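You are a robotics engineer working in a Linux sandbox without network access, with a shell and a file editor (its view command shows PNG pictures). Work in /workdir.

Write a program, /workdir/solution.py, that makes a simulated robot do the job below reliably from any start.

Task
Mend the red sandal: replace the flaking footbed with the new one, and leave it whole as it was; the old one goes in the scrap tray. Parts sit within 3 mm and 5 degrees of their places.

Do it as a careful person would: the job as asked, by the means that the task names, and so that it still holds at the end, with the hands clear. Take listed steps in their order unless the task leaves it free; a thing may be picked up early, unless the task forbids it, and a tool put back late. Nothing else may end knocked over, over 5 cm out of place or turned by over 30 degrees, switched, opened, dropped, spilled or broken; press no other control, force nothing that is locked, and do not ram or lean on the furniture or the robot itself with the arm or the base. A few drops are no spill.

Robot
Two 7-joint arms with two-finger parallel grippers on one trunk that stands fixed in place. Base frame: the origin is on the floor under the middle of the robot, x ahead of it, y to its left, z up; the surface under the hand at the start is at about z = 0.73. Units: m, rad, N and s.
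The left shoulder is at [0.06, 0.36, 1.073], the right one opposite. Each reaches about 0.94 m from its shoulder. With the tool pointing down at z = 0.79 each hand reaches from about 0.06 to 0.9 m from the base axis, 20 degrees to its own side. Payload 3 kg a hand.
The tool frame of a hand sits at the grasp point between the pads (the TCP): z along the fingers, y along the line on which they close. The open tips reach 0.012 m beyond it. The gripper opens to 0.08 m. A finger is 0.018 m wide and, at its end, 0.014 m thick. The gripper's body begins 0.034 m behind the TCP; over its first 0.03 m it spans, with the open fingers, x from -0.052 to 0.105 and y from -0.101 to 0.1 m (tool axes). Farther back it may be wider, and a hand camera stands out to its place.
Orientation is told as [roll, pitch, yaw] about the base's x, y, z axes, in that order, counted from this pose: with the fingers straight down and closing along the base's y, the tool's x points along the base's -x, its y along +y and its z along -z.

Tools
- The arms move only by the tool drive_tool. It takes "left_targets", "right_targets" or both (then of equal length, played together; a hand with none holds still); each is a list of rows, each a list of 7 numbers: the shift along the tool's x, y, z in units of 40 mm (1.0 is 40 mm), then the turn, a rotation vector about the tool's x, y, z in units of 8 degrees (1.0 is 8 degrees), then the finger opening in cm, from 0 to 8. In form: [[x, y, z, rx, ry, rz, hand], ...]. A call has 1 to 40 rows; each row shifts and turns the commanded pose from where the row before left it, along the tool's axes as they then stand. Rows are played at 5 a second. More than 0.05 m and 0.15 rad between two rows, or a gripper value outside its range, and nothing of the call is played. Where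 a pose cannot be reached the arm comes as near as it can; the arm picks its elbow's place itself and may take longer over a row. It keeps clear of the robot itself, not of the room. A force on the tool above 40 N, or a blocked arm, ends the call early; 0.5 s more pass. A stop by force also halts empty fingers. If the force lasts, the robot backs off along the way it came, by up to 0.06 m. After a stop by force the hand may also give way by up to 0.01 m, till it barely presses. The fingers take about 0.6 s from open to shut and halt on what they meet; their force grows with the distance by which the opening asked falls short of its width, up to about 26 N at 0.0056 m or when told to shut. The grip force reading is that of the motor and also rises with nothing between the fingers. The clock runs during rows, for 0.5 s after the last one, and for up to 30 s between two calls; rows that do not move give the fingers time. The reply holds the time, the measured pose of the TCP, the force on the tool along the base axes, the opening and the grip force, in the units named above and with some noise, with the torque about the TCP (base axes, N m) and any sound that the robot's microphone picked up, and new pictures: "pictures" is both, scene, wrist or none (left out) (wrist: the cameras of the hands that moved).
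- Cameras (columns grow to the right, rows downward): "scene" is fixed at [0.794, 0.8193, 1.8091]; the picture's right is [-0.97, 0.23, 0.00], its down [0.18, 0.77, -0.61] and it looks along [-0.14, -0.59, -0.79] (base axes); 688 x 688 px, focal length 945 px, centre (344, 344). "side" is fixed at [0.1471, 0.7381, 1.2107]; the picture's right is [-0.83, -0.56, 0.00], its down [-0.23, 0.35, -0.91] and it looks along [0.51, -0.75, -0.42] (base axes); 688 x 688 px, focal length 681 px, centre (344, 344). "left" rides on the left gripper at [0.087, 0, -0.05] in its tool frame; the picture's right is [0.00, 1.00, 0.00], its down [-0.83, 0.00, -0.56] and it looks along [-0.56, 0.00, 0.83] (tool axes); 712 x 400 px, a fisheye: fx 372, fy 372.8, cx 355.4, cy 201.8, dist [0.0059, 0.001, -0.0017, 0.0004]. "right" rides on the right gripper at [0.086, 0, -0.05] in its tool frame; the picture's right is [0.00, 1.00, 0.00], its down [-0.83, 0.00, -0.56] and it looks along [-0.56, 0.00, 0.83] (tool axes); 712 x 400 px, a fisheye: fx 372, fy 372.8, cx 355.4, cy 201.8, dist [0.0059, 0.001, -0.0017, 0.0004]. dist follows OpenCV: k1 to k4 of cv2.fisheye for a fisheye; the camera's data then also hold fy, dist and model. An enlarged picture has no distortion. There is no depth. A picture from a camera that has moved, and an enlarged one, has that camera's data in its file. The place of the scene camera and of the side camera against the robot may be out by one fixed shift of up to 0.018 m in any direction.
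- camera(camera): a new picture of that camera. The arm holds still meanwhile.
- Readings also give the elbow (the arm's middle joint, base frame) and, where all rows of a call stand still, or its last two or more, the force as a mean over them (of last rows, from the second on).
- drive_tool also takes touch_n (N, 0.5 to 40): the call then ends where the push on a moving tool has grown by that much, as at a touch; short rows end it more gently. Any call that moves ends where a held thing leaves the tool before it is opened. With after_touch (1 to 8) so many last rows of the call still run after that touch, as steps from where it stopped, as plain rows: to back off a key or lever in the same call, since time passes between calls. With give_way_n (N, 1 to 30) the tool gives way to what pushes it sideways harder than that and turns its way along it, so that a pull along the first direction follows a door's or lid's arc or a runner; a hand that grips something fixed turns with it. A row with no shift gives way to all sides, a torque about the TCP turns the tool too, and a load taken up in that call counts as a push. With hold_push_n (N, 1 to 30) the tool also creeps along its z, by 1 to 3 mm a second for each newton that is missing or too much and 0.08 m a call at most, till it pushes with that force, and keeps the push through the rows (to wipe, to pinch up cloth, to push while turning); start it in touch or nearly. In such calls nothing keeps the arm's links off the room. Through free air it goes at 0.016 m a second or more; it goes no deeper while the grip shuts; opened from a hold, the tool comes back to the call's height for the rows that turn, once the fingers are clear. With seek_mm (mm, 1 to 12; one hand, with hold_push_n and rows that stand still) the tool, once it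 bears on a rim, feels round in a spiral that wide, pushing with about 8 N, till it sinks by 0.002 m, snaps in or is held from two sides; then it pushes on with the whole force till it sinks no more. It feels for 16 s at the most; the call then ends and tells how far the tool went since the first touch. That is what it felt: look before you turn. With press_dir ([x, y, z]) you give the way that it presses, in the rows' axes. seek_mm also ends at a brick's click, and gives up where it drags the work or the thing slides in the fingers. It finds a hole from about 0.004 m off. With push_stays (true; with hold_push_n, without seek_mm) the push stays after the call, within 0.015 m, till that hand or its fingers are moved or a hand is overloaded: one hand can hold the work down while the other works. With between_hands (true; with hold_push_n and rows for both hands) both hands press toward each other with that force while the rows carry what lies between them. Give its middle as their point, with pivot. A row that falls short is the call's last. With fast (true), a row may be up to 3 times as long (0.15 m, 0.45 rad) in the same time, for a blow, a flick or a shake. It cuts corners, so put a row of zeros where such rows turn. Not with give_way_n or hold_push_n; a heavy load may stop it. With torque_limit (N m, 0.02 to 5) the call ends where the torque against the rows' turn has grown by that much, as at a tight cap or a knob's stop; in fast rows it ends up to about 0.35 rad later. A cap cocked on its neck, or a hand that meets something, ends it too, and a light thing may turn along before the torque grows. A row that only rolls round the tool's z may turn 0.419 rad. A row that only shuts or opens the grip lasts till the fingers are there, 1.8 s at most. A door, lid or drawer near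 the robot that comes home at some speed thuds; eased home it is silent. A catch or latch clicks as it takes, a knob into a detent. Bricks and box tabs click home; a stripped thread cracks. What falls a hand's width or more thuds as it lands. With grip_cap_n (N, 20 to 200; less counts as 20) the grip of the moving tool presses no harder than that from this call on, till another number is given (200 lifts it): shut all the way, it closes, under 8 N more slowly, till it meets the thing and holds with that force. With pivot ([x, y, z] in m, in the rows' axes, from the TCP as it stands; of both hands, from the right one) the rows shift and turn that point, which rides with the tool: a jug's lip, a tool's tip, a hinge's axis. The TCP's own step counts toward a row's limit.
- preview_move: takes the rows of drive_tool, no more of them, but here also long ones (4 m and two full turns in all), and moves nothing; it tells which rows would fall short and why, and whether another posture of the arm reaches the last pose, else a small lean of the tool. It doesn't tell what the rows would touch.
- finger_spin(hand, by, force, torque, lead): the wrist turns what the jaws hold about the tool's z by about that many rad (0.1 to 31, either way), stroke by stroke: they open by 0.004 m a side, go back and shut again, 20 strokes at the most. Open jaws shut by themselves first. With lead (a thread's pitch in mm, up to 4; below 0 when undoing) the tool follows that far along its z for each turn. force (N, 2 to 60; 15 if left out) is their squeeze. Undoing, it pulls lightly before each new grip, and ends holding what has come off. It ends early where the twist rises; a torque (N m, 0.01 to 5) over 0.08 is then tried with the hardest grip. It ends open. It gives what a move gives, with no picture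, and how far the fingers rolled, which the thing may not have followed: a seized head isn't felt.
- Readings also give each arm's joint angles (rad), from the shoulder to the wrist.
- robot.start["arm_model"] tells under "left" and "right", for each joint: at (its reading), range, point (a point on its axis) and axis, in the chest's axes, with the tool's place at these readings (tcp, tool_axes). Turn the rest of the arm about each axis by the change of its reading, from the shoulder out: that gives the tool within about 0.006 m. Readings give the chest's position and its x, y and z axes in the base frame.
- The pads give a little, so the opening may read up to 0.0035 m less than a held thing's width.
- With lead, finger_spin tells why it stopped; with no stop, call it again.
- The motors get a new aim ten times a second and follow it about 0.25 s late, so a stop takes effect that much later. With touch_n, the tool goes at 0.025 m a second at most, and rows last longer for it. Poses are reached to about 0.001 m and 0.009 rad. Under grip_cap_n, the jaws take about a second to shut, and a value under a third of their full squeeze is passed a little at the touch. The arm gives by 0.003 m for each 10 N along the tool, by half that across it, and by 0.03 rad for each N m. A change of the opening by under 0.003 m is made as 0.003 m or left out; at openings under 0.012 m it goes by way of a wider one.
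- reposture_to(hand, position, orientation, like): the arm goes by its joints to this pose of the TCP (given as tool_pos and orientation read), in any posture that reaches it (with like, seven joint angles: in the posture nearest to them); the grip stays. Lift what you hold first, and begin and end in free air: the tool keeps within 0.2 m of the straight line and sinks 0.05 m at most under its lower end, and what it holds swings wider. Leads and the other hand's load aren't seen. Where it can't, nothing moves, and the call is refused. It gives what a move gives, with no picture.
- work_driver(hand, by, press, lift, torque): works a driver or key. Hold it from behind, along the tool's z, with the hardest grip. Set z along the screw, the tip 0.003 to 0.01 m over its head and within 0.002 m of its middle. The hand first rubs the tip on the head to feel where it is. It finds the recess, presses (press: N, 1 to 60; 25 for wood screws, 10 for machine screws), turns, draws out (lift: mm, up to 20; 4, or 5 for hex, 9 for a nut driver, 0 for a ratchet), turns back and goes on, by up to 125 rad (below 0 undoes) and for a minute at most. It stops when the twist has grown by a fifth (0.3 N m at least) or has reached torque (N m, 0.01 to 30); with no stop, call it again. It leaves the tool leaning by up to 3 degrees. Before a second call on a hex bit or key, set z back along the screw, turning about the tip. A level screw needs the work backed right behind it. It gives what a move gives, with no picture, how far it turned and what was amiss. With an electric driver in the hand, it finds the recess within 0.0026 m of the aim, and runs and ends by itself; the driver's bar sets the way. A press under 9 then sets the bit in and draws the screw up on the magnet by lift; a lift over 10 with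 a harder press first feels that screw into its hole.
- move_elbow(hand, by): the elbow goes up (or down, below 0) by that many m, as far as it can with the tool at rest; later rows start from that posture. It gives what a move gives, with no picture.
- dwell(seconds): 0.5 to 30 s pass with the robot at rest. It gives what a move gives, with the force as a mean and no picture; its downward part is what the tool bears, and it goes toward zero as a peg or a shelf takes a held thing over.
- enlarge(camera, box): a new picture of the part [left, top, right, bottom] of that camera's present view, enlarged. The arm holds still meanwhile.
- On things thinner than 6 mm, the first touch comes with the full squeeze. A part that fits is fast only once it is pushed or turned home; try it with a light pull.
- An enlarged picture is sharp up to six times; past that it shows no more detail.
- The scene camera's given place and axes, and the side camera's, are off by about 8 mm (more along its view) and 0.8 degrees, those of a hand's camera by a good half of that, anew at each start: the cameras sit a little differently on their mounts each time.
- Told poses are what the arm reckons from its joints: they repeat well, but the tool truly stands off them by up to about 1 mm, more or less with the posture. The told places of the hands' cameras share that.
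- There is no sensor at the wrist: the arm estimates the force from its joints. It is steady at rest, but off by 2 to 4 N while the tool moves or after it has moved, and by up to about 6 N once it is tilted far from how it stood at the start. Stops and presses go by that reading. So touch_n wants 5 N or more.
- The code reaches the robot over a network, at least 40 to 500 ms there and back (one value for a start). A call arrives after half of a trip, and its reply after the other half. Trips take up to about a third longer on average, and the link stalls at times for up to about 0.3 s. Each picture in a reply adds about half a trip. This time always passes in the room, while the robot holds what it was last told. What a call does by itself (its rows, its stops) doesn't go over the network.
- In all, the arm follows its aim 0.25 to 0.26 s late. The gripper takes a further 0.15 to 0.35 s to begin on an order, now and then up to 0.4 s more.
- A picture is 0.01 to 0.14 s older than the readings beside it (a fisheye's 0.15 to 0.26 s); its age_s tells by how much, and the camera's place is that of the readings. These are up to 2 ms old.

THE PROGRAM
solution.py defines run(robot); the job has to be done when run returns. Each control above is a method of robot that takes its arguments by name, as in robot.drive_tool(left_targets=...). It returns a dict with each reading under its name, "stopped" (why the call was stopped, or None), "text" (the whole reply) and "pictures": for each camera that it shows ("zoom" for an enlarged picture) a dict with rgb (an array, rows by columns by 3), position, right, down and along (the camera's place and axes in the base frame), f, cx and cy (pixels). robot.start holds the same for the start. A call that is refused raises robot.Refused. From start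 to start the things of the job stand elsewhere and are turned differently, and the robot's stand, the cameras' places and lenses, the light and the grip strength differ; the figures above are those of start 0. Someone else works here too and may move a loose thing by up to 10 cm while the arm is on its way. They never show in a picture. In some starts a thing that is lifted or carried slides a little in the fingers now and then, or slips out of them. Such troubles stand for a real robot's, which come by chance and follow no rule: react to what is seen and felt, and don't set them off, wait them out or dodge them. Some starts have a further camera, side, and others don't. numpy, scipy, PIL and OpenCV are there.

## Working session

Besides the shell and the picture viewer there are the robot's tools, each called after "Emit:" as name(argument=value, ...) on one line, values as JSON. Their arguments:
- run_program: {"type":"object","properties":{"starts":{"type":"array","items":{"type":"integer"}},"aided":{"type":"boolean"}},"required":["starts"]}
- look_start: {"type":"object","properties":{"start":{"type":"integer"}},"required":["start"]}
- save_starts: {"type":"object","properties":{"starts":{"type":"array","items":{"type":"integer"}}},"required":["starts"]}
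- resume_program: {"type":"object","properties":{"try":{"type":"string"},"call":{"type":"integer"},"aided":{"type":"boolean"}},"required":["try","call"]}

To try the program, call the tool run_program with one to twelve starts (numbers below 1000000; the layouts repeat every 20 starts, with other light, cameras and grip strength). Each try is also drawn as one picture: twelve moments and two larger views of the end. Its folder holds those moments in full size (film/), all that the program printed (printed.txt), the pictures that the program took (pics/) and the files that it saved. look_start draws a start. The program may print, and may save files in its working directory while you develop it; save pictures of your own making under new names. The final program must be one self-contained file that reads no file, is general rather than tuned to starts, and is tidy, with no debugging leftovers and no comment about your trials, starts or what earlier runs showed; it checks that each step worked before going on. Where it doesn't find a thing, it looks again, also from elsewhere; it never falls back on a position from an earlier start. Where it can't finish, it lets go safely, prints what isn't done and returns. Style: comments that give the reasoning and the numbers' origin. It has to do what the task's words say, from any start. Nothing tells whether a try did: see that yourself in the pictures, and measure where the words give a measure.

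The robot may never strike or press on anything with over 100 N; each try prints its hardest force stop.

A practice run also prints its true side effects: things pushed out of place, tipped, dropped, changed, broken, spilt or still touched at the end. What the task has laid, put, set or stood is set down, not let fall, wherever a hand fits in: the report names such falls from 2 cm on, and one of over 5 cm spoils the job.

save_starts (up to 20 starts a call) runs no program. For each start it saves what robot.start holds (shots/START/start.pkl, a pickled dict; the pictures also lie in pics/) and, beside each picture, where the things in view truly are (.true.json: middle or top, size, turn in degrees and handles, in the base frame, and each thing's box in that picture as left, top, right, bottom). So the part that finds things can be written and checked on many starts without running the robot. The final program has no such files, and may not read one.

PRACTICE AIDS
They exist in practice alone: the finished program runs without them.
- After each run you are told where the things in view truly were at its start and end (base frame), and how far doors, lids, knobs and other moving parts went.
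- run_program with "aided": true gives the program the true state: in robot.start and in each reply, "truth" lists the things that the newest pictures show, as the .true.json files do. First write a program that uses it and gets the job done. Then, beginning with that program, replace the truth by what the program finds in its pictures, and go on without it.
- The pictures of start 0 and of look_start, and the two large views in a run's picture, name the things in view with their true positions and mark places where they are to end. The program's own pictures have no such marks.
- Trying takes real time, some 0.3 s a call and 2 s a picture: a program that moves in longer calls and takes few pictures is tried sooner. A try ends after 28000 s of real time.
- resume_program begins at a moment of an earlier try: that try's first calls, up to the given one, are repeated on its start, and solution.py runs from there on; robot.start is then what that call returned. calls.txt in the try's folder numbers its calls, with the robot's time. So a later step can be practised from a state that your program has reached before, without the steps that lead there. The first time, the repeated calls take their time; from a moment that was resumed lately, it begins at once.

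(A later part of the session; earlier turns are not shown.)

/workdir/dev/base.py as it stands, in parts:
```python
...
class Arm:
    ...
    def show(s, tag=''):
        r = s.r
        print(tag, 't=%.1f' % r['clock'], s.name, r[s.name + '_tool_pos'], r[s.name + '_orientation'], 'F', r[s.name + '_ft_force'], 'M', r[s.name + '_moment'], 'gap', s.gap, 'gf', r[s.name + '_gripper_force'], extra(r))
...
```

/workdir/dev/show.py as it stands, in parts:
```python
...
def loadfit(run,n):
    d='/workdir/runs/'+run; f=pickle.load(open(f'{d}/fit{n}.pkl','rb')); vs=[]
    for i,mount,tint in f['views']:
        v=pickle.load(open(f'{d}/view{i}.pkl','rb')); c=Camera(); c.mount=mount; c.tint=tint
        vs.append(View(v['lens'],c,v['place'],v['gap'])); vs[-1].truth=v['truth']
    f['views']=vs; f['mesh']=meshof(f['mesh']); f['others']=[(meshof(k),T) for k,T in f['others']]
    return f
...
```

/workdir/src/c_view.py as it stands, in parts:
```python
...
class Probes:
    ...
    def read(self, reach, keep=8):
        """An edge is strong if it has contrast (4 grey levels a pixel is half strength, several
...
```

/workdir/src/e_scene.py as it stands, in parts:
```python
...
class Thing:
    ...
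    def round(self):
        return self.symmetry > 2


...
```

```bash
cd /workdir/runs; for s in 46 37 25; do echo "== $s"; grep -n -B14 -A16 '!!' 018_start$s/spy.txt | cut -c1-260 | head -60; done
```

```text
== 46
47-[77 134s]   creep left  at [0.558 0.06  0.774] [  1. -18. -92.] off [1.1 0.1 0.7] F 0.7
48-[80 137s]   shut left gap 12.9 gf 38.6
49-[88 148s]   press right F 9.7 [ 0.5543 -0.0057  0.8102]
50-[89 148s]     ['heard: pop']
51-[94 156s]   fit 25 see_hold brass cap sup 0.59 moved [-0.5  0.3 -0. ] [ 0.   0.3 -0.1] err [-0.2  0.   0.9] yaw -92/-2 tilt 0/0
52-[94 156s]   fit 26 see_hold brass cap sup 0.65 moved [-1.9  0.3  1.4] [-0.   3.4 -0.1] err [-0.2 -2.  -0. ] yaw -92/-2 tilt 3/0
53-[95 159s]   creep left  at [0.55  0.109 0.748] [  1. -18. -92.] off [-0.1 -0.1  0.4] F -0.3
54-[99 162s]   fit 27 track brass cap sup 0.71 moved [ 0.1 -0.1 -0.2] [-0.  0. -0.] err [ 0.1 -0.1  0.5] yaw -92/-2 tilt 0/0
55-[99 162s] set_aside ['the right rear cap'] real 359
56-[103 167s]   fit 28 track red sandal sole sup 0.55 moved [0.4 0.3 0.6] [-0.   0.2  0. ] err [0.5 1.1 0.8] yaw -2/-2 tilt 0/0
57-[105 173s]   creep right  at [ 0.439 -0.049  0.774] [ -0. -18.  88.] off [0.4 0.3 0.4] F 1.4
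58-[106 174s]   shut right gap 12.6 gf 38.0
59-[115 185s]   press left F 12.7 [ 0.548  -0.0091  0.8098]
60-[116 185s]     ['heard: pop', 'stopped in row 3 (left hand): the force on the tool passed its limit at 40 N (the readings are from after the stop); the commanded pose is now the measured one']
61:[116 186s]   !! set_aside the right rear cap did not come up
62-[116 186s]      gaps [0.0, 12.6] [array([ 0.548, -0.008,  0.81 ]), array([ 0.439, -0.049,  0.776])]
63-[116 186s] recover ['the right rear cap'] real 412
64-[119 191s] find ['the sandal'] real 420
65-[123 199s]     reposture left 0.0 [0.172, 0.272, 1.3669] 
66-[130 207s]     reposture left -0.01 [0.1659, 0.2709, 1.3691] 
67-[131 208s]   fit 29 detect red sandal sole sup 0.57 moved [ 0.8 -4.4 -0.7] [-0.2 -0.  -2.1] err [-0.2  0.7  0. ] yaw -2/-2 tilt 0/0
68-[131 208s]   fit 30 detect red sandal sole sup 0.13 moved [ 3.3 -3.1 -1.8] [-0.   0.1  2.7] err [-12.7 -13.   -1.1] yaw 173/-2 tilt 0/0
69-[131 208s]   fit 31 detect red sandal sole sup 0.10 moved [-7.9 13.4 -4.4] [-0.   0.   4.5] err [111.1  48.4  -3.7] yaw -136/-2 tilt 0/0
70-[131 208s]   DETECT the sandal sup 0.57 [0.501 0.001 0.73 ] err [-0.2  0.7  0. ] yaw -2/-2 tilt 0/0
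71-[140 222s]   fit 32 detect red sandal sole sup 0.57 moved [ 0.7 -4.8 -0.3] [-0.2 -0.1 -2.2] err [-0.4  0.3  0.4] yaw -2/-2 tilt 0/0
72-[140 222s]   fit 33 detect red sandal sole sup 0.13 moved [ 7.5  0.2 -1.3] [0.  0.  5.4] err [-8.4 -9.8 -0.5] yaw 175/-2 tilt 0/0
73-[140 222s]   fit 34 detect red sandal sole sup 0.10 moved [ 15.2 -18.3  -2. ] [ 0.  -0.   0.2] err [29.2  1.7 -1.3] yaw -150/-2 tilt 0/0
74-[140 222s]   DETECT the sandal sup 0.57 [0.501 0.    0.73 ] err [-0.4  0.3  0.4] yaw -2/-2 tilt 0/0
75-[140 222s]   fit 35 track red sandal sole sup 0.57 moved [ 0.  -0.1 -0. ] [-0.2 -0.   0.1] err [-0.4  0.3  0.4] yaw -2/-2 tilt 0/0
76-[140 222s] find ['the right rear cap'] real 450
77-[142 227s]     reposture left -0.274 [0.1299, 0.361, 1.3921] 
== 37
154-[280 448s]   creep right  at [0.699 0.    0.772] [ 0. -0. 88.] off [-0.2  0.5  0.9] F 0.4
155-[282 451s]   shut right gap 37.4 gf 30.8
156-[285 456s]   fit 71 see_hold toe strap sup 0.58 moved [ 0.4 -0.2 -0. ] [0.1 1.1 0.1] err [0.3 1.1 0.5] yaw -2/-2 tilt 1/0
157-[285 456s]   fit 72 see_hold toe strap sup 0.59 moved [ 0.6 -0.2 -0.3] [0.1 1.7 0.1] err [0.3 1.2 0.8] yaw -2/-2 tilt 2/0
158-[285 456s]   fit 73 track red sandal sole sup 0.51 moved [-0.4 -0.2  0.4] [0.1 0.1 0. ] err [-0.9  0.4  0.7] yaw -1/-1 tilt 0/0
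159-[285 456s]   clearance 28.7
160-[289 461s]   settle off [0.2 0.8 0.1] 0.26 deg
161-[290 464s]   creep right  at [ 0.553 -0.001  0.796] [-0. -1. 88.] off [ 0.1 -0.4  1. ] F 2.0
162-[293 467s]   fit 74 track red sandal sole sup 0.56 moved [-0.2  0.2 -0.1] [ 0.1 -0.1 -0. ] err [-1.1  0.5  0.6] yaw -1/-1 tilt 0/0
163-[293 467s]   fit 75 put_on toe strap sup 0.66 moved [-0.1 -0.5  0. ] [-0.2  0.1  0.1] err [-0.3  0.7  0.2] yaw -1/-1 tilt 0/0
164-[293 467s] put_on ['the ankle strap'] real 688
165-[296 471s]   fit 76 track ankle strap sup 0.57 moved [-0.3 -0.1  0. ] [-0.  -0.   0.1] err [-0.3 -0.   0.6] yaw -1/-2 tilt 0/0
166-[298 472s]     ["stopped in row 13 (right hand): the force on the tool changed by as much as was asked; the commanded pose now lies on the row's line, as far along as the tool got"]
167-[298 476s]   creep right stopped at [ 0.306 -0.029  0.806] [ 0. -0. -1.] off [ 0.8  0.6 11.6] F 0.1
168:[298 476s]   !! put_on something is in the way at the ankle strap
169-[298 476s]      gaps [50.0, 80.0] [array([0.571, 0.341, 1.01 ]), array([ 0.306, -0.029,  0.806])]
170-[298 476s] recover ['the ankle strap'] real 695
171-[299 477s] find ['the ankle strap'] real 696
172-[308 487s]     reposture right 0.021 [0.0669, -0.3479, 1.399] 
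173-[309 488s]   fit 77 detect ankle strap sup 0.12 moved [-4.1 -0.6  1.2] [0.  0.  3.7] err [129.7 -52.2  25.6] yaw 2/4 tilt 0/0
174-[309 488s]   fit 78 detect ankle strap sup 0.11 moved [-3.3  1.2 -5.4] [ 8.8  7.2 -2.5] err [134.3 -55.4  18.4] yaw -5/4 tilt 11/0
175-[309 488s]   fit 79 detect ankle strap sup 0.51 moved [-2.4  6.  -1.8] [-0.1 -0.1 -5.5] err [-0.4  0.2  0.5] yaw 5/4 tilt 0/0
176-[309 488s]   fit 80 detect ankle strap sup 0.51 moved [-2.4  6.  -1.8] [-0.1 -0.3 -5.5] err [-0.4  0.1  0.5] yaw 4/4 tilt 0/0
177-[309 488s]   fit 81 detect ankle strap sup 0.03 moved [ 4.9  2.6 -0.2] [ 0.   0.  -1.6] err [ -54.6 -161.9    2.2] yaw 138/4 tilt 0/0
178-[309 488s]   fit 82 detect ankle strap sup 0.03 moved [ 4.   2.7 -2.6] [ 2.1 -1.5  0.8] err [ -56.4 -163.    -0.3] yaw 141/4 tilt 3/0
179-[309 488s]   fit 83 detect ankle strap sup 0.03 moved [ 1.3  0.3 -0.9] [ 0.   0.  -1.3] err [ -58.3 -208.3    1.4] yaw 119/4 tilt 0/0
180-[309 488s]   fit 84 detect ankle strap sup 0.03 moved [-1.3 -1.9  0.8] [-4.2  4.9 -2.3] err [ -58.1 -208.2    2.9] yaw 118/4 tilt 6/0
181-[309 488s]   fit 85 detect ankle strap sup 0.16 moved [ 4.3 -2.3 -0.7] [ 0.  -0.   1.1] err [-2.2 -0.   7.8] yaw -179/4 tilt 80/0
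182-[309 488s]   fit 86 detect ankle strap sup 0.17 moved [ 5.4 -3.1 -8.3] [ 5.8  1.5 -0.7] err [-0.9 -0.4  1. ] yaw 179/4 tilt 79/0
183-[309 488s]   fit 87 detect ankle strap sup 0.03 moved [ 0.6 -3.7 -3.9] [0. 0. 6.] err [ -59.3 -226.7    4.6] yaw 6/4 tilt 80/0
184-[309 488s]   fit 88 detect ankle strap sup 0.03 moved [-1.8 -3.4 -3. ] [1.7 3.  0.9] err [ -61.4 -229.3    3.9] yaw 1/4 tilt 83/0
== 25
157-[286 471s]   creep right  at [0.648 0.    0.797] [ 0. -1. 89.] off [ 0.2 -0.   0.7] F 0.1
158-[289 474s]   fit 74 track red sandal sole sup 0.62 moved [ 0.4 -0.1 -0.2] [ 0.   0.1 -0. ] err [0.1 0.3 0.6] yaw 0/0 tilt 0/0
159-[289 474s]   fit 75 put_on toe strap sup 0.72 moved [ 0.2 -0.4  0.3] [-0.3  0.  -0.3] err [0.3 0.1 0.5] yaw -0/0 tilt 0/0
160-[289 474s] put_on ['the ankle strap'] real 710
161-[293 481s]   fit 76 track ankle strap sup 0.65 moved [0.2 0.  0. ] [-0.  -0.1  0. ] err [-0.4 -0.6  0.8] yaw -0/0 tilt 0/0
162-[295 487s]   creep left  at [0.502 0.179 0.794] [-0. -0. -0.] off [ 0.3 -0.2 -0.3] F -0.8
163-[296 489s]   shut left gap 64.6 gf 21.5
164-[299 495s]   fit 77 see_hold ankle strap sup 0.65 moved [ 0.4 -0.7 -0.3] [ 0.4 -0.   0.2] err [ 0.4 -0.2  0.4] yaw 0/0 tilt 0/0
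165-[299 495s]   fit 78 see_hold ankle strap sup 0.65 moved [ 0.6 -0.7 -0.5] [0.4 0.  0.2] err [ 0.2 -0.2  0.7] yaw 0/0 tilt 0/0
166-[299 495s]   fit 79 track red sandal sole sup 0.51 moved [-0.2 -0.4 -0.1] [ 0.   0.1 -0.2] err [-0.1 -0.1  0.5] yaw -0/0 tilt 0/0
167-[299 495s]   clearance 43.1
168-[303 500s]   settle off [ 0.2 -0.6  0.4] 0.31 deg
169-[304 500s]     ["stopped in row 5 (left hand): the force on the tool changed by as much as was asked; the commanded pose now lies on the row's line, as far along as the tool got"]
170-[304 502s]   creep left stopped at [ 0.512 -0.     0.826] [ 0. -0. -0.] off [ 0.5 -0.2  7.8] F 2.1
171:[304 502s]   !! put_on the ankle strap does not go down on its seat
172-[304 502s]      gaps [64.6, 53.4] [array([ 0.512, -0.   ,  0.826]), array([ 0.569, -0.34 ,  1.01 ])]
173-[304 502s] recover ['the ankle strap'] real 734
174-[304 502s] unload ['left'] real 734
175-[307 505s]   fit 80 see_hold ankle strap sup 0.74 moved [ 0.1  0.  -0.1] [-0.  0.  0.] err [-0.3  0.3  0.1] yaw 0/0 tilt 0/0
176-[307 505s]   fit 81 see_hold ankle strap sup 0.74 moved [ 0.2  0.  -0.2] [-0.   0.1  0. ] err [-0.3  0.3  0.2] yaw 0/0 tilt 0/0
177-[308 508s]   creep left  at [0.517 0.181 0.796] [-0. -0. -0.] off [0.3 0.6 0.7] F -1.2
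178-[311 512s] find ['the ankle strap'] real 748
179-[320 523s]   fit 82 detect ankle strap sup 0.11 moved [-0.8 -0.7 -2.6] [-0.   0.  -1.6] err [  -6.8 -180.8   22. ] yaw -2/0 tilt 0/0
180-[320 523s]   fit 83 detect ankle strap sup 0.15 moved [-3.8  1.3  1.4] [-3.7  3.2 -5.1] err [  -7.9 -176.8   25.9] yaw -5/0 tilt 5/0
181-[320 523s]   fit 84 detect ankle strap sup 0.58 moved [ 3.7 -1.8 -2.1] [-0.  -0.1 -0.2] err [-0.2 -0.5  0.7] yaw -0/0 tilt 0/0
182-[320 523s]   fit 85 detect ankle strap sup 0.58 moved [ 3.8 -1.9 -2.1] [-0.1 -0.3 -0.2] err [-0.2 -0.5  0.7] yaw -0/0 tilt 0/0
183-[320 523s]   fit 86 detect ankle strap sup 0.19 moved [ 6.  13.5 -0.7] [ 0.  -0.  -1.1] err [-6.5 -2.8  2.1] yaw 29/0 tilt 0/0
184-[320 523s]   fit 87 detect ankle strap sup 0.17 moved [ 8.   6.9 -9.1] [-2.2  3.4 -3.7] err [-2.6 -8.2 -6.4] yaw 26/0 tilt 4/0
185-[320 523s]   fit 88 detect ankle strap sup 0.09 moved [-2.6 -7.9 -2.3] [-0.  -0.  -0.9] err [  90.6 -112.3    0.5] yaw -111/0 tilt 0/0
186-[320 523s]   fit 89 detect ankle strap sup 0.12 moved [-6.3 -1.7  7.2] [6.  7.9 3.1] err [  91.3 -109.4    9.5] yaw -107/0 tilt 10/0
187-[320 523s]   fit 90 detect ankle strap sup 0.09 moved [ 3.3 -1.6  0.3] [-0.  -0.1  4.3] err [ 102.9 -115.2    9.2] yaw 94/0 tilt 80/0
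```

```bash
cd /workdir; python3 dev/show.py 018_start37 76 79:0 79:1 018_start25 77; sed -n 112,120p runs/018_start46/calls.txt | cut -c1-200; sed -n 294,300p runs/018_start37/calls.txt | cut -c1-200; cat dev/lib.py | head -30
```

```text
112 182.1 s drive_tool
113 183.1 s drive_tool
114 184.1 s drive_tool
115 185.1 s drive_tool
116 186.2 s drive_tool
117 187.9 s drive_tool
118 189.1 s drive_tool
119 190.9 s drive_tool
120 193.3 s drive_tool
294 467.4 s preview_move
295 470.6 s drive_tool
296 470.9 s camera
297 472.2 s drive_tool
298 475.5 s drive_tool
299 477.4 s drive_tool
300 477.5 s preview_move
import sys,pickle,glob,json,time
from PIL import Image
for _f in sorted(glob.glob('/workdir/src/[a-e]_*.py')): exec(compile(open(_f).read(),_f,'exec'))
NOC=np.zeros((0,3,3))
_s=open('/workdir/dev/models0.py').read(); exec(_s[_s.index('def draw('):_s.index('def fitpose')])
def things(s):
    tr={}
    for f in glob.glob(f'/workdir/shots/{s}/pics/*.true.json'):
        for t in json.load(open(f))['things']:
            if 'centre' in t: tr[t['name']]=t
    return tr
def whole():
    return Mesh(sole_solids()+[moved(s,z=19) for s in footbed_solids(BROWN)]+[moved(lathe(PAD_PROFILE,BLUE,n=32),-90,0,19)]+[moved(s,55,0,24) for s in toe_strap_solids()]+[moved(s,-78,0,24) for s in ankle_strap_solids()]+[moved(lathe(CAP_PROFILE,BRASS,n=20),x,y,27) for x,y in POSTS],2.5)
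def survey(s):
    cams={'left':Camera(),'right':Camera()}
    vs=[View(c,cams[n],T[:3,3],g) for n,c,T,g in pickle.load(open(f'/workdir/runs/010_start{s}/survey.pkl','rb'))]
    for c in cams.values(): c.learn_tint([v for v in vs if v.camera is c])
    return vs
```

View /tmp/m.png

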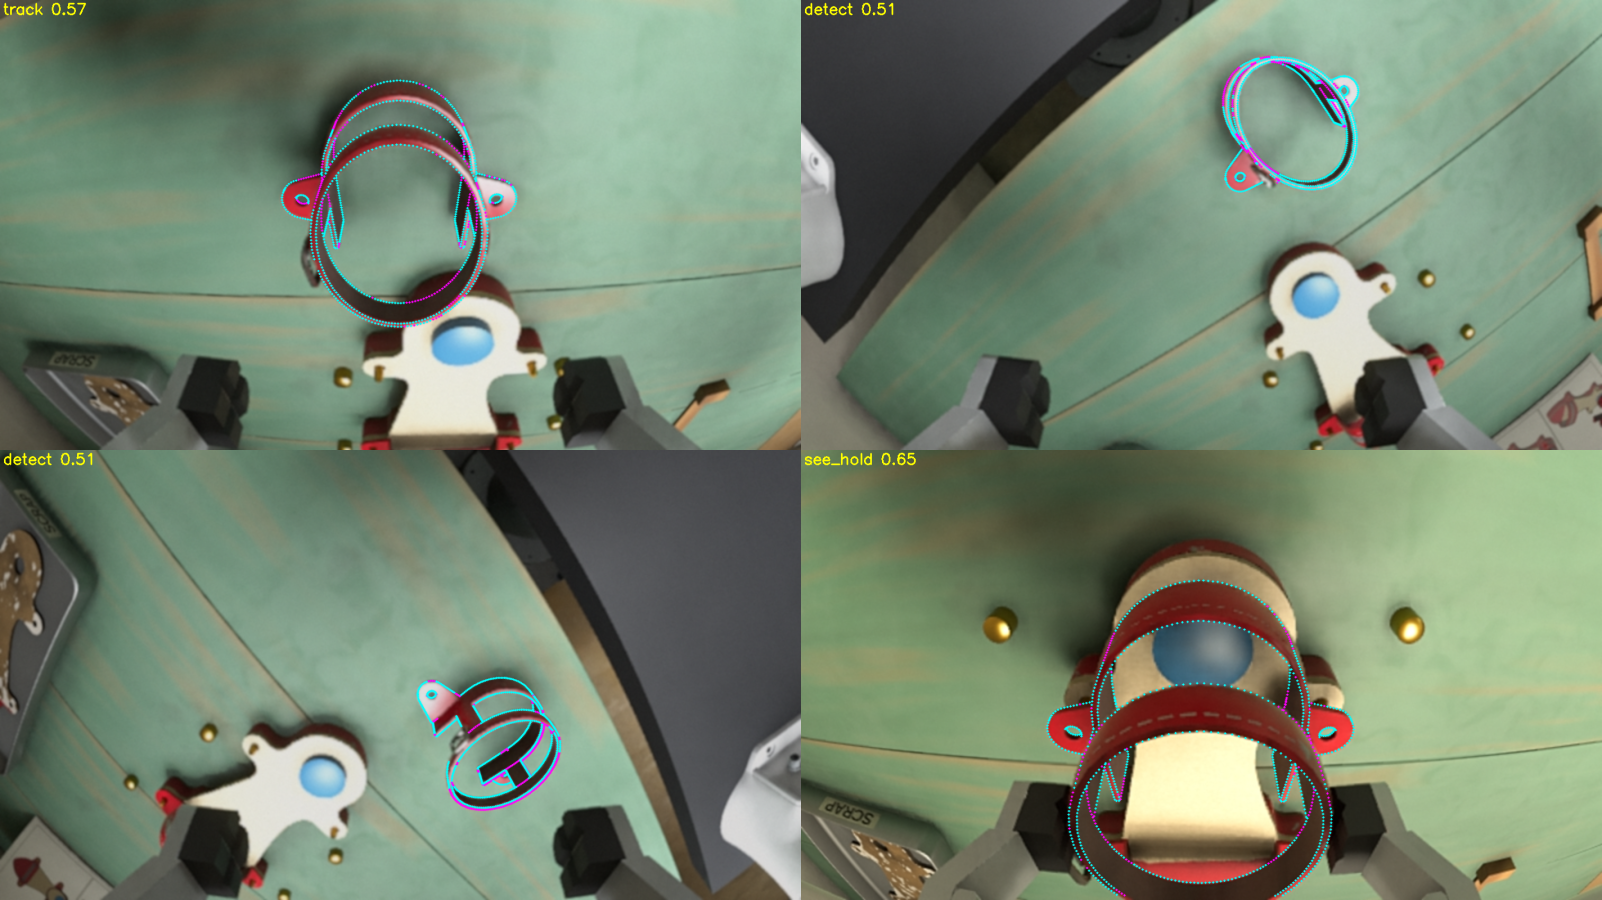

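```bash
cd /workdir; cat > /tmp/a.py <<'E'
exec(open('/workdir/dev/show.py').read().split("if __name__")[0])
for n in (76,79):
    f=loadfit('018_start37',n)
    for t in f['views'][0].truth:
        if t['name']=='ankle strap': print(n,t)
    print(np.round(f['T'][:3,3],4), f['views'][0].gap, np.round(f['views'][0].tool[:3,3],4))
E
python3 /tmp/a.py; sed -n 187,215p runs/018_start37/spy.txt | grep -v 'fit.*detect' | cut -c1-220; grep -h -c ELBOW runs/018_*/spy.txt | paste -sd' '; grep -H '## moved' runs/018_*/spy.txt | grep -v sole | head; tail -qn1 runs/018_*/spy.txt | cut -c1-250
```

```text
76 {'name': 'ankle strap', 'centre': [0.31, -0.03, 0.762], 'size': [0.085, 0.119, 0.064], 'yaw': -2.0, 'tilt': 0, 'foot_top_z': [0.73, 0.794]}
[ 0.3098 -0.03    0.7306] 0.08 [ 0.3059 -0.0294  0.8644]
79 {'name': 'ankle strap', 'centre': [0.286, 0.055, 0.762], 'size': [0.085, 0.119, 0.064], 'yaw': 4.0, 'tilt': 0, 'foot_top_z': [0.73, 0.794]}
[0.2857 0.0551 0.7305] 0.08 [ 0.291  -0.0154  0.9568]
[309 488s]   DETECT the ankle strap sup 0.51 [0.286 0.055 0.731] err [-0.4  0.2  0.5] yaw 5/4 tilt 0/0
[311 503s]     reposture right -0.058 [0.1311, -0.358, 1.3919] 
[314 509s]     reposture left 0.04 [0.043, 0.3772, 1.3989] 
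[321 518s]     reposture left 0.028 [0.051, 0.3679, 1.399] 
0 0 0 0 66 0 0 0 0 0 0 0
[477 771s] end real 1079 cpu 66 {'drive_tool': (322, 811), 'camera': (79, 110), 'preview_move': (32, 17), 'reposture_to': (19, 17), 'enlarge': (25, 32)} elbows [-0.3621, 0.3621]
[420 745s] end real 1062 cpu 48 {'drive_tool': (282, 810), 'camera': (69, 108), 'preview_move': (24, 14), 'reposture_to': (20, 20), 'enlarge': (25, 36)} elbows [-0.3611, 0.361]
[439 749s] end real 1016 cpu 51 {'drive_tool': (298, 764), 'camera': (69, 101), 'preview_move': (24, 12), 'reposture_to': (23, 21), 'enlarge': (25, 35)} elbows [-0.367, 0.3649]
[429 822s] end real 1084 cpu 51 {'drive_tool': (290, 820), 'camera': (69, 107), 'preview_move': (24, 16), 'reposture_to': (21, 22), 'enlarge': (25, 38)} elbows [-0.3779, 0.3602]
[438 747s] end real 1009 cpu 51 {'drive_tool': (303, 767), 'camera': (69, 104), 'preview_move': (24, 11), 'reposture_to': (17, 15), 'enlarge': (25, 36)} elbows [-0.457, 0.3631]
[269 439s] find ['the heel pad'] real 656
[429 690s] end real 988 cpu 47 {'drive_tool': (289, 760), 'camera': (69, 98), 'preview_move': (24, 10), 'reposture_to': (22, 19), 'enlarge': (25, 33)} elbows [-0.3631, 0.361]
[429 680s] end real 1018 cpu 48 {'drive_tool': (295, 785), 'camera': (69, 100), 'preview_move': (24, 11), 'reposture_to': (16, 14), 'enlarge': (25, 35)} elbows [-0.3631, 0.3622]
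[467 733s] end real 1022 cpu 67 {'drive_tool': (308, 749), 'camera': (76, 108), 'preview_move': (31, 12), 'reposture_to': (27, 24), 'enlarge': (25, 36)} elbows [-0.3641, 0.381]
[270 521s] find ['the heel pad'] real 751
[431 773s] end real 1050 cpu 46 {'drive_tool': (294, 811), 'camera': (69, 102), 'preview_move': (24, 13), 'reposture_to': (19, 20), 'enlarge': (25, 37)} elbows [-0.3739, 0.3672]
[150 237s]     reposture right 0.054 [0.1329, -0.298, 1.385] 
```

```bash
cd /workdir; grep -v 'fit ' runs/018_start33/spy.txt | cut -c1-150 | awk 'NR<=60' ; grep 'DETECT the scrap' runs/018_*/spy.txt | cut -c1-120
```

```text
[0 0s] get_bearings ['the sandal'] real 0
[12 16s]   calibrate 3 views  [array([-9.4,  0.5,  4.5])]
[12 16s]   calibrate 3 views  [array([-2. ,  2.2,  4.6])]
[12 16s]   DETECT the sandal sup 0.49 [0.668 0.029 0.73 ] err [ 1.4 -2.  -0.4] yaw -61/-61 tilt 0/0
[12 16s]   DETECT the scrap tray sup 0.62 [ 0.646 -0.256  0.73 ] err [ 1.7 -0.5  0.1] yaw 171/-99 tilt 0/0
[12 16s]   DETECT the new footbed sup 0.64 [0.724 0.289 0.746] err [ 1.6 -1.1  0.4] yaw -0/0 tilt 0/0
[19 44s]     reposture left -0.007 [0.2788, 0.2372, 1.2809] 
[30 62s]     reposture right 0.01 [0.2912, -0.2121, 1.2503] 
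[34 67s]   calibrate 6 views err [-0.3 -0.8  0.3] yaw -61/-61 tilt 0/0 [array([-9.5,  0.1,  4.5]), array([-2. ,  1.9,  4. ])]
[34 67s] slide ['the sandal'] real 113
[39 82s]   creep right  at [ 0.694 -0.019  0.795] [-0.  0. 29.] off [ 0.2 -0.6  0.3] F -0.2
[40 84s]   shut right gap 37.3 gf 28.7
[41 84s]    ## moved red sandal sole [0.667, 0.031, 0.747] [0.502, 0.002, 0.747]
[44 97s] set_aside ['the left rear cap'] real 185
[50 110s]   creep left  at [0.443 0.054 0.774] [  0. -18. -91.] off [-0.4  0.1  0.9] F 0.4
[53 114s]   shut left gap 13.0 gf 28.1
[62 127s]   press right F 10.2 [0.5509 0.0098 0.8091]
[63 127s]     ['heard: pop']
[69 140s]   creep left  at [0.416 0.094 0.747] [  0. -18. -91.] off [0.6 0.2 0.7] F 1.5
[73 144s] set_aside ['the left front cap'] real 279
[76 147s]     reposture left 0.459 [0.265, 0.3211, 1.3251] 
[79 155s]   creep left  at [0.557 0.062 0.773] [  0. -18. -90.] off [-0.3 -0.5 -0.3] F 2.8
[80 156s]   shut left gap 13.0 gf 28.9
[89 170s]   press right F 9.1 [ 0.5566 -0.0045  0.809 ]
[90 170s]     ['heard: pop']
[96 183s]   creep left  at [0.595 0.093 0.747] [  0. -18. -91.] off [ 0.2  0.1 -0.3] F 2.0
[100 186s] set_aside ['the right rear cap'] real 351
[106 199s]   creep right  at [ 0.44  -0.049  0.773] [  0. -18.  90.] off [-0.9  1.5  0.5] F 0.3
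[109 203s]   shut right gap 13.0 gf 29.1
[117 215s]   press left F 9.9 [ 0.5493 -0.0075  0.8099]
[118 215s]     ['heard: pop']
[124 228s]   creep right  at [ 0.4   -0.078  0.748] [  0. -18.  90.] off [0.4 0.1 0.3] F -0.2
[128 232s] set_aside ['the right front cap'] real 427
[131 235s]     reposture right 0.471 [0.2639, -0.3219, 1.325] 
[134 243s]   creep right  at [ 0.555 -0.06   0.773] [ -0. -18.  89.] off [-0.3  1.   0.2] F 1.7
[136 246s]   shut right gap 13.0 gf 28.7
[144 258s]   press left F 10.6 [0.5557 0.0058 0.8101]
[145 258s]     ['heard: pop']
[151 273s]   creep right  at [ 0.517 -0.09   0.748] [  0. -18.  -0.] off [ 1.  -0.4  0.9] F -0.2
[155 277s] set_aside ['the ankle strap'] real 504
[157 281s]     reposture right -0.305 [0.131, -0.361, 1.3919] 
[160 286s]     reposture left 0.017 [0.158, 0.264, 1.3689] 
[163 294s]   creep left  at [0.42  0.002 0.819] [-0.  0. -1.] off [ 0.1 -0.2  0.8] F 1.5
[165 297s]   shut left gap 64.5 gf 28.8
[169 306s]   creep left  at [0.397 0.18  0.795] [-0.  0. -1.] off [ 0.3 -0.3  0.2] F 1.7
[172 309s] set_aside ['the toe strap'] real 529
[174 312s]     reposture left 0.002 [0.13, 0.357, 1.3919] 
[179 324s]   creep right  at [0.557 0.    0.794] [-0. -0. 89.] off [ 0.9 -0.2 -0.2] F 0.8
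[181 326s]   shut right gap 37.3 gf 28.7
[185 332s]     ["stopped in row 7 (right hand): the force on the tool changed by as much as was asked; the commanded pose now lies on the row's line, 
[185 335s]   creep right stopped at [ 0.715 -0.016  0.772] [-0. -1. 89.] off [-0.1 -0.  -0.4] F 1.9
[188 339s] set_aside ['the heel pad'] real 552
[192 346s]     reposture left 0.031 [0.1802, 0.2411, 1.3519] 
[195 354s]   creep left  at [0.411 0.003 0.767] [-0. -0. 29.] off [-0.6  0.2 -0.5] F 2.9
[199 360s]   shut left gap 33.2 gf 28.9
[204 368s]   creep left  at [0.355 0.075 0.749] [-1. -0. 30.] off [ 0.2 -0.1 -0.6] F 1.6
[208 372s] scrap ['the old footbed'] real 580
[210 376s]     reposture left 0.014 [0.131, 0.357, 1.3921] 
[215 387s]   creep right  at [ 0.48  -0.003  0.754] [ 0.  0. -1.] off [ 0.1  0.1 -0.1] F 1.4
[216 389s]   shut right gap 60.8 gf 28.7
runs/018_start25/spy.txt:[12 14s]   DETECT the scrap tray sup 0.55 [ 0.816 -0.317  0.732] no truth
runs/018_start28/spy.txt:[12 16s]   DETECT the scrap tray sup 0.58 [ 0.534 -0.227  0.729] err [-0.8 -1.  -0.9] yaw 17/-7
runs/018_start30/spy.txt:[12 15s]   DETECT the scrap tray sup 0.41 [ 0.619 -0.22   0.727] err [ 0.8  2.7 -3.3] yaw -4/-9
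runs/018_start31/spy.txt:[12 19s]   DETECT the scrap tray sup 0.52 [ 0.582 -0.315  0.728] err [ 1.8 -1.  -2.1] yaw 1/-89
runs/018_start33/spy.txt:[12 16s]   DETECT the scrap tray sup 0.62 [ 0.646 -0.256  0.73 ] err [ 1.7 -0.5  0.1] yaw 171/-
runs/018_start34/spy.txt:[12 14s]   DETECT the scrap tray sup 0.51 [ 0.665 -0.255  0.732] err [-3.2  0.   1.6] yaw 18/-7
runs/018_start35/spy.txt:[12 14s]   DETECT the scrap tray sup 0.62 [ 0.667 -0.28   0.732] err [-0.8  1.   1.7] yaw 14/-7
runs/018_start36/spy.txt:[12 15s]   DETECT the scrap tray sup 0.47 [ 0.733 -0.339  0.729] no truth
runs/018_start37/spy.txt:[12 13s]   DETECT the scrap tray sup 0.51 [ 0.618 -0.311  0.725] err [-2.5 -1.9 -4.9] yaw 6/-84
runs/018_start38/spy.txt:[12 17s]   DETECT the scrap tray sup 0.48 [ 0.594 -0.259  0.73 ] err [ 1.3 -0.9  0.3] yaw 159/-
runs/018_start39/spy.txt:[12 17s]   DETECT the scrap tray sup 0.47 [ 0.617 -0.253  0.732] err [0.3 2.5 1.8] yaw -2/-92 t
runs/018_start46/spy.txt:[12 12s]   DETECT the scrap tray sup 0.58 [ 0.615 -0.249  0.731] err [ 1.6 -0.3  1. ] yaw 170/-
```

```bash
cd /workdir; grep -v 'fit ' runs/018_start33/spy.txt | cut -c1-150 | awk 'NR>60' | awk '/ELBOW/{c++; if(c%12!=1) next} {print}' | head -60; grep -h 'get_bearings.*sole' runs/018_*/spy.txt | awk '{print $10}' | sort | head -12 | paste -sd' '; grep -h 'see_hold heel' runs/018_*/spy.txt | cut -c1-140 | awk 'NR%2==1' | head -30
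```

```text
[219 396s]   clearance 2.2
[223 401s]   settle off [ 0.5 -0.7 -0.3] 0.49 deg
[226 406s]   creep right  at [ 0.622 -0.256  0.75 ] [  0.  -0. -10.] off [-0.   0.5 -0. ] F 2.1
[229 409s] put_on ['the new footbed'] real 611
[235 422s]   creep left  at [0.702 0.287 0.752] [0. 0. 0.] off [ 1.2  0.6 -0.2] F 2.2
[237 425s]   shut left gap 60.8 gf 29.1
[242 434s]   clearance 10.7
[246 439s]   settle off [-0.6 -0.6  0.1] 0.27 deg
[247 442s]   creep left  at [ 0.479 -0.002  0.755] [-0. -0. -1.] off [-0.2  0.4  0.3] F 2.8
[250 446s] put_on ['the heel pad'] real 641
[256 455s]   creep left  at [0.355 0.074 0.749] [-0.  0. 29.] off [-0.3 -0.1  0.2] F 1.5
[257 457s]   shut left gap 33.2 gf 29.0
[261 462s]   clearance 1.5
[265 469s]   settle off [-0.   0.2  0.2] 0.39 deg
[266 472s]   creep left  at [0.412 0.002 0.768] [ 1.  0. 29.] off [-0.   0.1 -0.3] F 1.3
[270 475s] put_on ['the toe strap'] real 676
[272 480s]     reposture left -0.073 [0.1271, 0.3579, 1.3932] 
[277 491s]   creep right  at [ 0.716 -0.015  0.771] [-0.  0. 89.] off [0.6 0.4 0.2] F 0.3
[278 493s]   shut right gap 37.3 gf 29.1
[281 499s]   clearance 29.0
[285 504s]   settle off [-0.  -0.  -0.1] 0.27 deg
[286 507s]   creep right  at [0.556 0.    0.796] [-0. -1. 90.] off [-0.6  0.1  0.7] F 3.5
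[289 510s] put_on ['the ankle strap'] real 705
[293 517s]     reposture left 0.241 [0.1177, 0.325, 1.3931] 
[296 525s]   creep left  at [0.396 0.18  0.794] [ 0. -0. -1.] off [ 0.1 -0.2 -0.2] F 1.8
[297 527s]   shut left gap 64.5 gf 29.0
[300 533s]   clearance 43.1
[304 538s]   settle off [ 0.4 -0.1  0.1] 0.27 deg
[305 541s]   creep left  at [0.419 0.002 0.818] [ 0. -0. -1.] off [-0.2 -0.1  0.7] F 3.8
[308 544s] put_on ['the right front cap'] real 734
[312 552s]     reposture right -0.138 [0.223, -0.259, 1.3371] 
[316 560s]   creep right  at [ 0.517 -0.089  0.746] [ -0. -18.  -0.] off [ 0.3  0.4 -0.1] F -0.1
[317 562s]   shut right gap 13.0 gf 28.8
[319 564s]     ELBOW [0.336, -0.417, 1.238] [0.5545, -0.0597, 0.788] 0.838
[321 569s]   clearance 4.7
[325 576s]   settle off [ 0.6 -0.1 -0.7] 0.30 deg
[326 578s]   creep right  at [ 0.555 -0.061  0.776] [  0. -18.  90.] off [-0.2  0.2  0.1] F 2.5
[332 584s]     ['heard: snap']
[332 585s]   press right F 6.7 [ 0.555  -0.0611  0.773 ]
[333 585s]     ELBOW [0.342, -0.416, 1.228] [0.555, -0.0611, 0.773] 0.806
[337 590s] put_on ['the right rear cap'] real 791
[340 594s]     reposture right 0.857 [0.2448, -0.3741, 1.342] 
[344 602s]   creep right  at [ 0.4   -0.078  0.746] [ -0. -18.  89.] off [-0.3  0.5 -0.1] F 0.5
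[345 604s]   shut right gap 13.0 gf 29.2
[349 610s]   clearance 2.3
[353 616s]   settle off [ 0.6 -0.1 -0.5] 0.22 deg
[354 618s]   creep right  at [ 0.44  -0.051  0.776] [ -1. -18.  89.] off [-0.  -0.1  0.7] F 1.5
[359 623s]     ['heard: snap']
[359 625s]   press right F 9.0 [ 0.4398 -0.0505  0.7729]
[364 629s] put_on ['the left front cap'] real 842
[366 633s]     reposture right 1.709 [0.1381, -0.457, 1.375] stopped (right hand): the arm was blocked (forearm on something outside); the commanded p
[368 635s]     ['the right forearm leant on something, up to 11 N']
[369 638s]     reposture left 0.01 [0.2699, 0.2709, 1.3069] 
[372 639s]     ['the right forearm leant on something, up to 8 N']
[373 642s]     ['the right forearm leant on something, up to 7 N']
[373 646s]   creep left  at [0.596 0.093 0.746] [  0. -18. -91.] off [ 0.7 -0.4  0.5] F 0.9
[374 646s]     ['the right forearm leant on something, up to 7 N']
[375 647s]     ['the right forearm leant on something, up to 6 N']
[375 649s]   shut left gap 13.0 gf 28.9
[376 649s]     ['the right forearm leant on something, up to 8 N']
0.53 0.53 0.53 0.53 0.54 0.54 0.54 0.55 0.55 0.55 0.56 0.56
[203 338s]   fit 45 see_hold heel pad sup 0.56 moved [-1.3  0.2  0. ] [ 0.1  0.1 -0. ] err [0.4 0.2 0.1] yaw -0/0 tilt 0/0
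[262 431s]   fit 65 see_hold heel pad sup 0.58 moved [ 0.5 -0.2  0.1] [-0.3  0.3  0. ] err [-0.1  0.1  1.2] yaw 1/0 tilt 0/0
[194 363s]   fit 45 see_hold heel pad sup 0.57 moved [-0.8 -0.3 -0.1] [ 0.2 -0.6  0.1] err [ 0.5 -1.2 -0.5] yaw -1/-6 tilt 1/0
[254 467s]   fit 65 see_hold heel pad sup 0.54 moved [-0.  -0.2  0. ] [ 1.5 -0.1  0.1] err [-0.1 -0.3  0.9] yaw -0/-6 tilt 2/2
[203 367s]   fit 45 see_hold heel pad sup 0.52 moved [-0.7 -0.3 -0. ] [ 1.7 -0.1 -0. ] err [ 0.4 -1.3 -0.8] yaw 1/-6 tilt 1/2
[262 467s]   fit 65 see_hold heel pad sup 0.34 moved [-0.4 -0.8  0. ] [1.4 0.1 0.1] err [-0.3 -0.7 -0.9] yaw -1/-6 tilt 1/2
[196 396s]   fit 45 see_hold heel pad sup 0.47 moved [ 0.3  0.4 -0. ] [-0.1  0.2  0. ] err [ 0.4  0.2 -0.6] yaw -2/-7 tilt 0/0
[252 504s]   fit 65 see_hold heel pad sup 0.52 moved [0.5 0.3 0. ] [0.7 0.6 0.1] err [-0.4 -0.   0. ] yaw -1/-6 tilt 1/1
[203 365s]   fit 45 see_hold heel pad sup 0.53 moved [-0.3  0.5 -0. ] [-0.3  0.  -0. ] err [ 0.4  0.2 -0.9] yaw -2/-2 tilt 0/1
[261 462s]   fit 65 see_hold heel pad sup 0.45 moved [ 0.3 -0.   0. ] [0.6 0.4 0. ] err [ 0.5 -0.1  0.5] yaw -2/-1 tilt 1/1
[200 334s]   fit 43 see_hold heel pad sup 0.41 moved [-1.1  0.7 -0.1] [-0.2 -0.  -0.1] err [-1.3  0.1  0.3] yaw -3/-11 tilt 0/0
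[260 429s]   fit 63 see_hold heel pad sup 0.35 moved [-0.3  0.9 -0. ] [-2.2  0.4 -0. ] err [-0.9  0.  -0.5] yaw -3/-11 tilt 3/4
[264 433s]   fit 66 see_hold heel pad sup 0.42 moved [-0.1  0.3 -0.1] [-1.1 -0.3 -0. ] err [0.1 1.  0.4] yaw -3/-11 tilt 2/1
[197 337s]   fit 45 see_hold heel pad sup 0.58 moved [-0.7 -0.1 -0. ] [-0.2 -0.  -0.1] err [0.3 0.1 0.4] yaw -1/-9 tilt 0/0
[254 426s]   fit 65 see_hold heel pad sup 0.49 moved [ 0.8 -0.1  0.1] [-0.2  0.7 -0.1] err [-1.   1.   1.2] yaw -0/-10 tilt 1/0
[195 330s]   fit 45 see_hold heel pad sup 0.52 moved [-0.1  0.   0. ] [0.2 0.6 0.1] err [-1.2 -0.7  0.2] yaw -1/-3 tilt 0/0
[253 421s]   fit 65 see_hold heel pad sup 0.53 moved [0.5 0.2 0.1] [-1.5  0.3  0.1] err [-1.2 -0.3  0. ] yaw -2/-4 tilt 2/2
[201 329s]   fit 45 see_hold heel pad sup 0.40 moved [-0.1  0.4  0. ] [-0.2 -0.   0. ] err [ 0.3  0.8 -0.4] yaw -2/-7 tilt 0/0
[263 422s]   fit 65 see_hold heel pad sup 0.55 moved [-0.   0.7  0. ] [-1.2  0.1 -0. ] err [0.5 0.6 0.4] yaw -0/-6 tilt 1/2
[199 394s]   fit 45 see_hold heel pad sup 0.45 moved [ 1.4 -0.5  0.1] [ 2.4  1.  -0.1] err [-1.4 -0.2  1. ] yaw -2/-5 tilt 3/4
[261 508s]   fit 65 see_hold heel pad sup 0.41 moved [0.4 0.7 0. ] [-2.1  0.3  0.1] err [0.5 0.3 0. ] yaw -2/-5 tilt 2/3
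[265 513s]   fit 68 see_hold heel pad sup 0.47 moved [-0.1  0.1  0. ] [-0.4 -0.2  0.1] err [-0.   0.3  0.1] yaw -2/-5 tilt 1/1
[196 374s]   fit 45 see_hold heel pad sup 0.45 moved [-1.5 -0.4 -0.1] [-0.7 -0.3  0.1] err [ 0.9 -0.4 -0.2] yaw -3/-6 tilt 1/1
[255 479s]   fit 65 see_hold heel pad sup 0.58 moved [-0.1  0.5  0. ] [-1.4  0.2 -0. ] err [-0.8 -0.5  0.7] yaw -0/-5 tilt 1/2
```

```bash
cd /workdir; grep -l move_elbow dev/*.py /tmp/src_014/* runs/*/calls.txt 2>/dev/null | head -20; grep -h -n -B3 -A6 move_elbow /tmp/src_014/* dev/e*.py | head -60; cat dev/arm.py; cat dev/mock.py
```

```text
dev/x1.py
runs/015_start30/calls.txt
runs/016_start30/calls.txt
runs/017_start29/calls.txt
exec(open('/workdir/dev/lib.py').read())
from scipy.optimize import least_squares
_st=pickle.load(open('/workdir/shots/0/start.pkl','rb')); AM=_st['arm_model']; CH=np.array([0,0,1.073])
def fk(n,q):
    m=AM[n]; T=shift(*CH); ax=[];pt=[]
    for t,a,p in zip(np.array(q)-m['at'],np.array(m['axis']),np.array(m['point'])):
        ax.append(T[:3,:3]@unit(a)); pt.append(apply(T,p)); T=T@shift(*p)@turn(*unit(a)*t)@shift(*-p)
    E=shift(*m['tcp']); E[:3,:3]=Rotation.from_matrix(np.array(m['tool_axes']).T).as_matrix()
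    return T@E,np.array(ax),np.array(pt)
def ik(n,T,j3=0,q0=None):
    def r(q):
        P=fk(n,q)[0]; return np.r_[(P-T)[:3,3]*5,Rotation.from_matrix(P[:3,:3].T@T[:3,:3]).as_rotvec(),q[2]-j3]
    return least_squares(r,AM[n]['at'] if q0 is None else q0).x
def emu(n,q,poses):
    q=np.array(q,float); out=[]
    for T in poses:
        for _ in range(4):
            P,ax,pt=fk(n,q); J=np.c_[np.cross(ax,P[:3,3]-pt),ax].T
            q=q+np.linalg.pinv(J)@np.r_[(T-P)[:3,3],Rotation.from_matrix(T[:3,:3]@P[:3,:3].T).as_rotvec()]
        out.append(q)
    return out
# control-flow test with a perfect robot and no real pictures after the survey
exec(open('/workdir/dev/arm.py').read())
exec(compile(open('/workdir/src/f_job.py').read(),'f_job','exec'))
class Mock:
    class Refused(Exception): pass
    def __init__(s,k):
        s.start=pickle.load(open(f'/workdir/shots/{k}/start.pkl','rb')); s.rd=dict(s.start); s.n=0; s.elb=[]
        s.q={n:np.array(s.rd[n+'_joint angles']) for n in ('left','right')}; s.T={n:Hand(s,s.rd,n).pose for n in s.q}
        s.pic=pickle.load(open(f'/workdir/runs/010_start{k}/survey.pkl','rb'))[0][1]; s.faults=[]
    def upd(s,n):
        T=s.T[n]; s.rd[n+'_tool_pos']=T[:3,3].tolist(); s.rd[n+'_orientation']=Rotation.from_matrix((T@DOWN)[:3,:3]).as_euler('xyz').tolist(); s.rd[n+'_joint angles']=s.q[n].tolist()
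    def drive_tool(s,**kw):
        s.n+=1; n='left' if 'left_targets' in kw else 'right'; rows=kw[n+'_targets']; assert len(rows)<=40; s.rd['stopped']=None; s.rd['text']=''
        h=getattr(job,n); ps=[]
        for r in rows:
            assert np.linalg.norm(r[:3])*.04<=.05 and np.linalg.norm(r[3:6])*8*DEG<=.15 and 0<=r[6]<=8,r
            s.T[n]=s.T[n]@step(np.r_[np.array(r[:3])*.04,np.array(r[3:6])*8*DEG]); ps.append(s.T[n])
        qs=emu(n,s.q[n],ps[::-3][::-1]); s.q[n]=qs[-1]
        if n=='right': s.elb.append((min(fk(n,q)[2][3][1] for q in qs),np.round(s.T[n][:3,3],2).tolist()))
        if rows[-1][6]>0: s.rd[n+'_finger_gap']=rows[-1][6]/100
        elif s.rd[n+'_finger_gap']>0 and not h.load:
            fr=sys._getframe(2); s.rd[n+'_finger_gap']=fr.f_locals['part'].width if fr.f_code.co_name=='take_hold' else 0
        s.rd['text']='heard: pop snap'; s.rd[n+'_ft_force']=[0,0,s.rd[n+'_ft_force'][2]+4]
        if s.n in s.faults: s.rd['stopped']='fault'; print('   fault at',s.n,sys._getframe(3).f_code.co_name,sys._getframe(4).f_code.co_name); s.rd[n+'_finger_gap']*=s.n%2
        s.upd(n); return dict(s.rd)
    def preview_move(s,**kw): return dict(text='every row is in reach')
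    def reposture_to(s,hand,position,orientation,like): s.q[hand]=ik(hand,s.T[hand],like[2],like); s.upd(hand); return dict(s.rd)
    def camera(s,camera):
        R=(s.T[camera]@MOUNT)[:3,:3]; return dict(pictures={camera:dict(s.pic,right=R[:,0],down=R[:,1],along=R[:,2])})
    def enlarge(s,camera,box): return dict(pictures=dict(zoom=s.camera(camera)['pictures'][camera]))
_fit,_cal,_det,_sv=fit,calibrate,Job.detect,Job.survey
def fit(mesh,pose,views,*a,**k): return _fit(mesh,pose,views,*a,**k) if getattr(views[0],'real',0) else (pose,0.6)
def calibrate(views,mesh=None,pose=None): return _cal(views) if mesh is None else pose
def _d(self,thing,views,heights,reach=np.inf,loose=False):
    if getattr(views[0],'real',0): return _det(self,thing,views,heights,reach,loose)
    if loose and not self.scene.sits_right(thing) and thing.pose[2,3]>0.76:
        return shift(thing.pose[0,3]+0.02,0.16,self.scene.height)@thing.rests[int(thing in self.scene.caps)],0.6
    return thing.pose,0.6
Job.detect=_d
def _s(self):
    _sv(self); vs=[View(c,getattr(self,n).camera,T[:3,3],g) for n,c,T,g in pickle.load(open(f'/workdir/runs/010_start{K}/survey.pkl','rb'))]
    for v in vs: v.real=1
    return vs
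Job.survey=_s
if __name__=='__main__':
    for K in map(int,sys.argv[1].split(',')):
        t=time.time(); r=Mock(K); r.faults=list(map(int,sys.argv[2].split(','))) if sys.argv[2:] else []; job=Job(r); job.mend()
        print(K,r.n,'drives %.0fs'%(time.time()-t),'tray y %.2f'%job.scene.tray.pose[1,3],[(round(e,3),p) for e,p in sorted(r.elb)[:3]])
```

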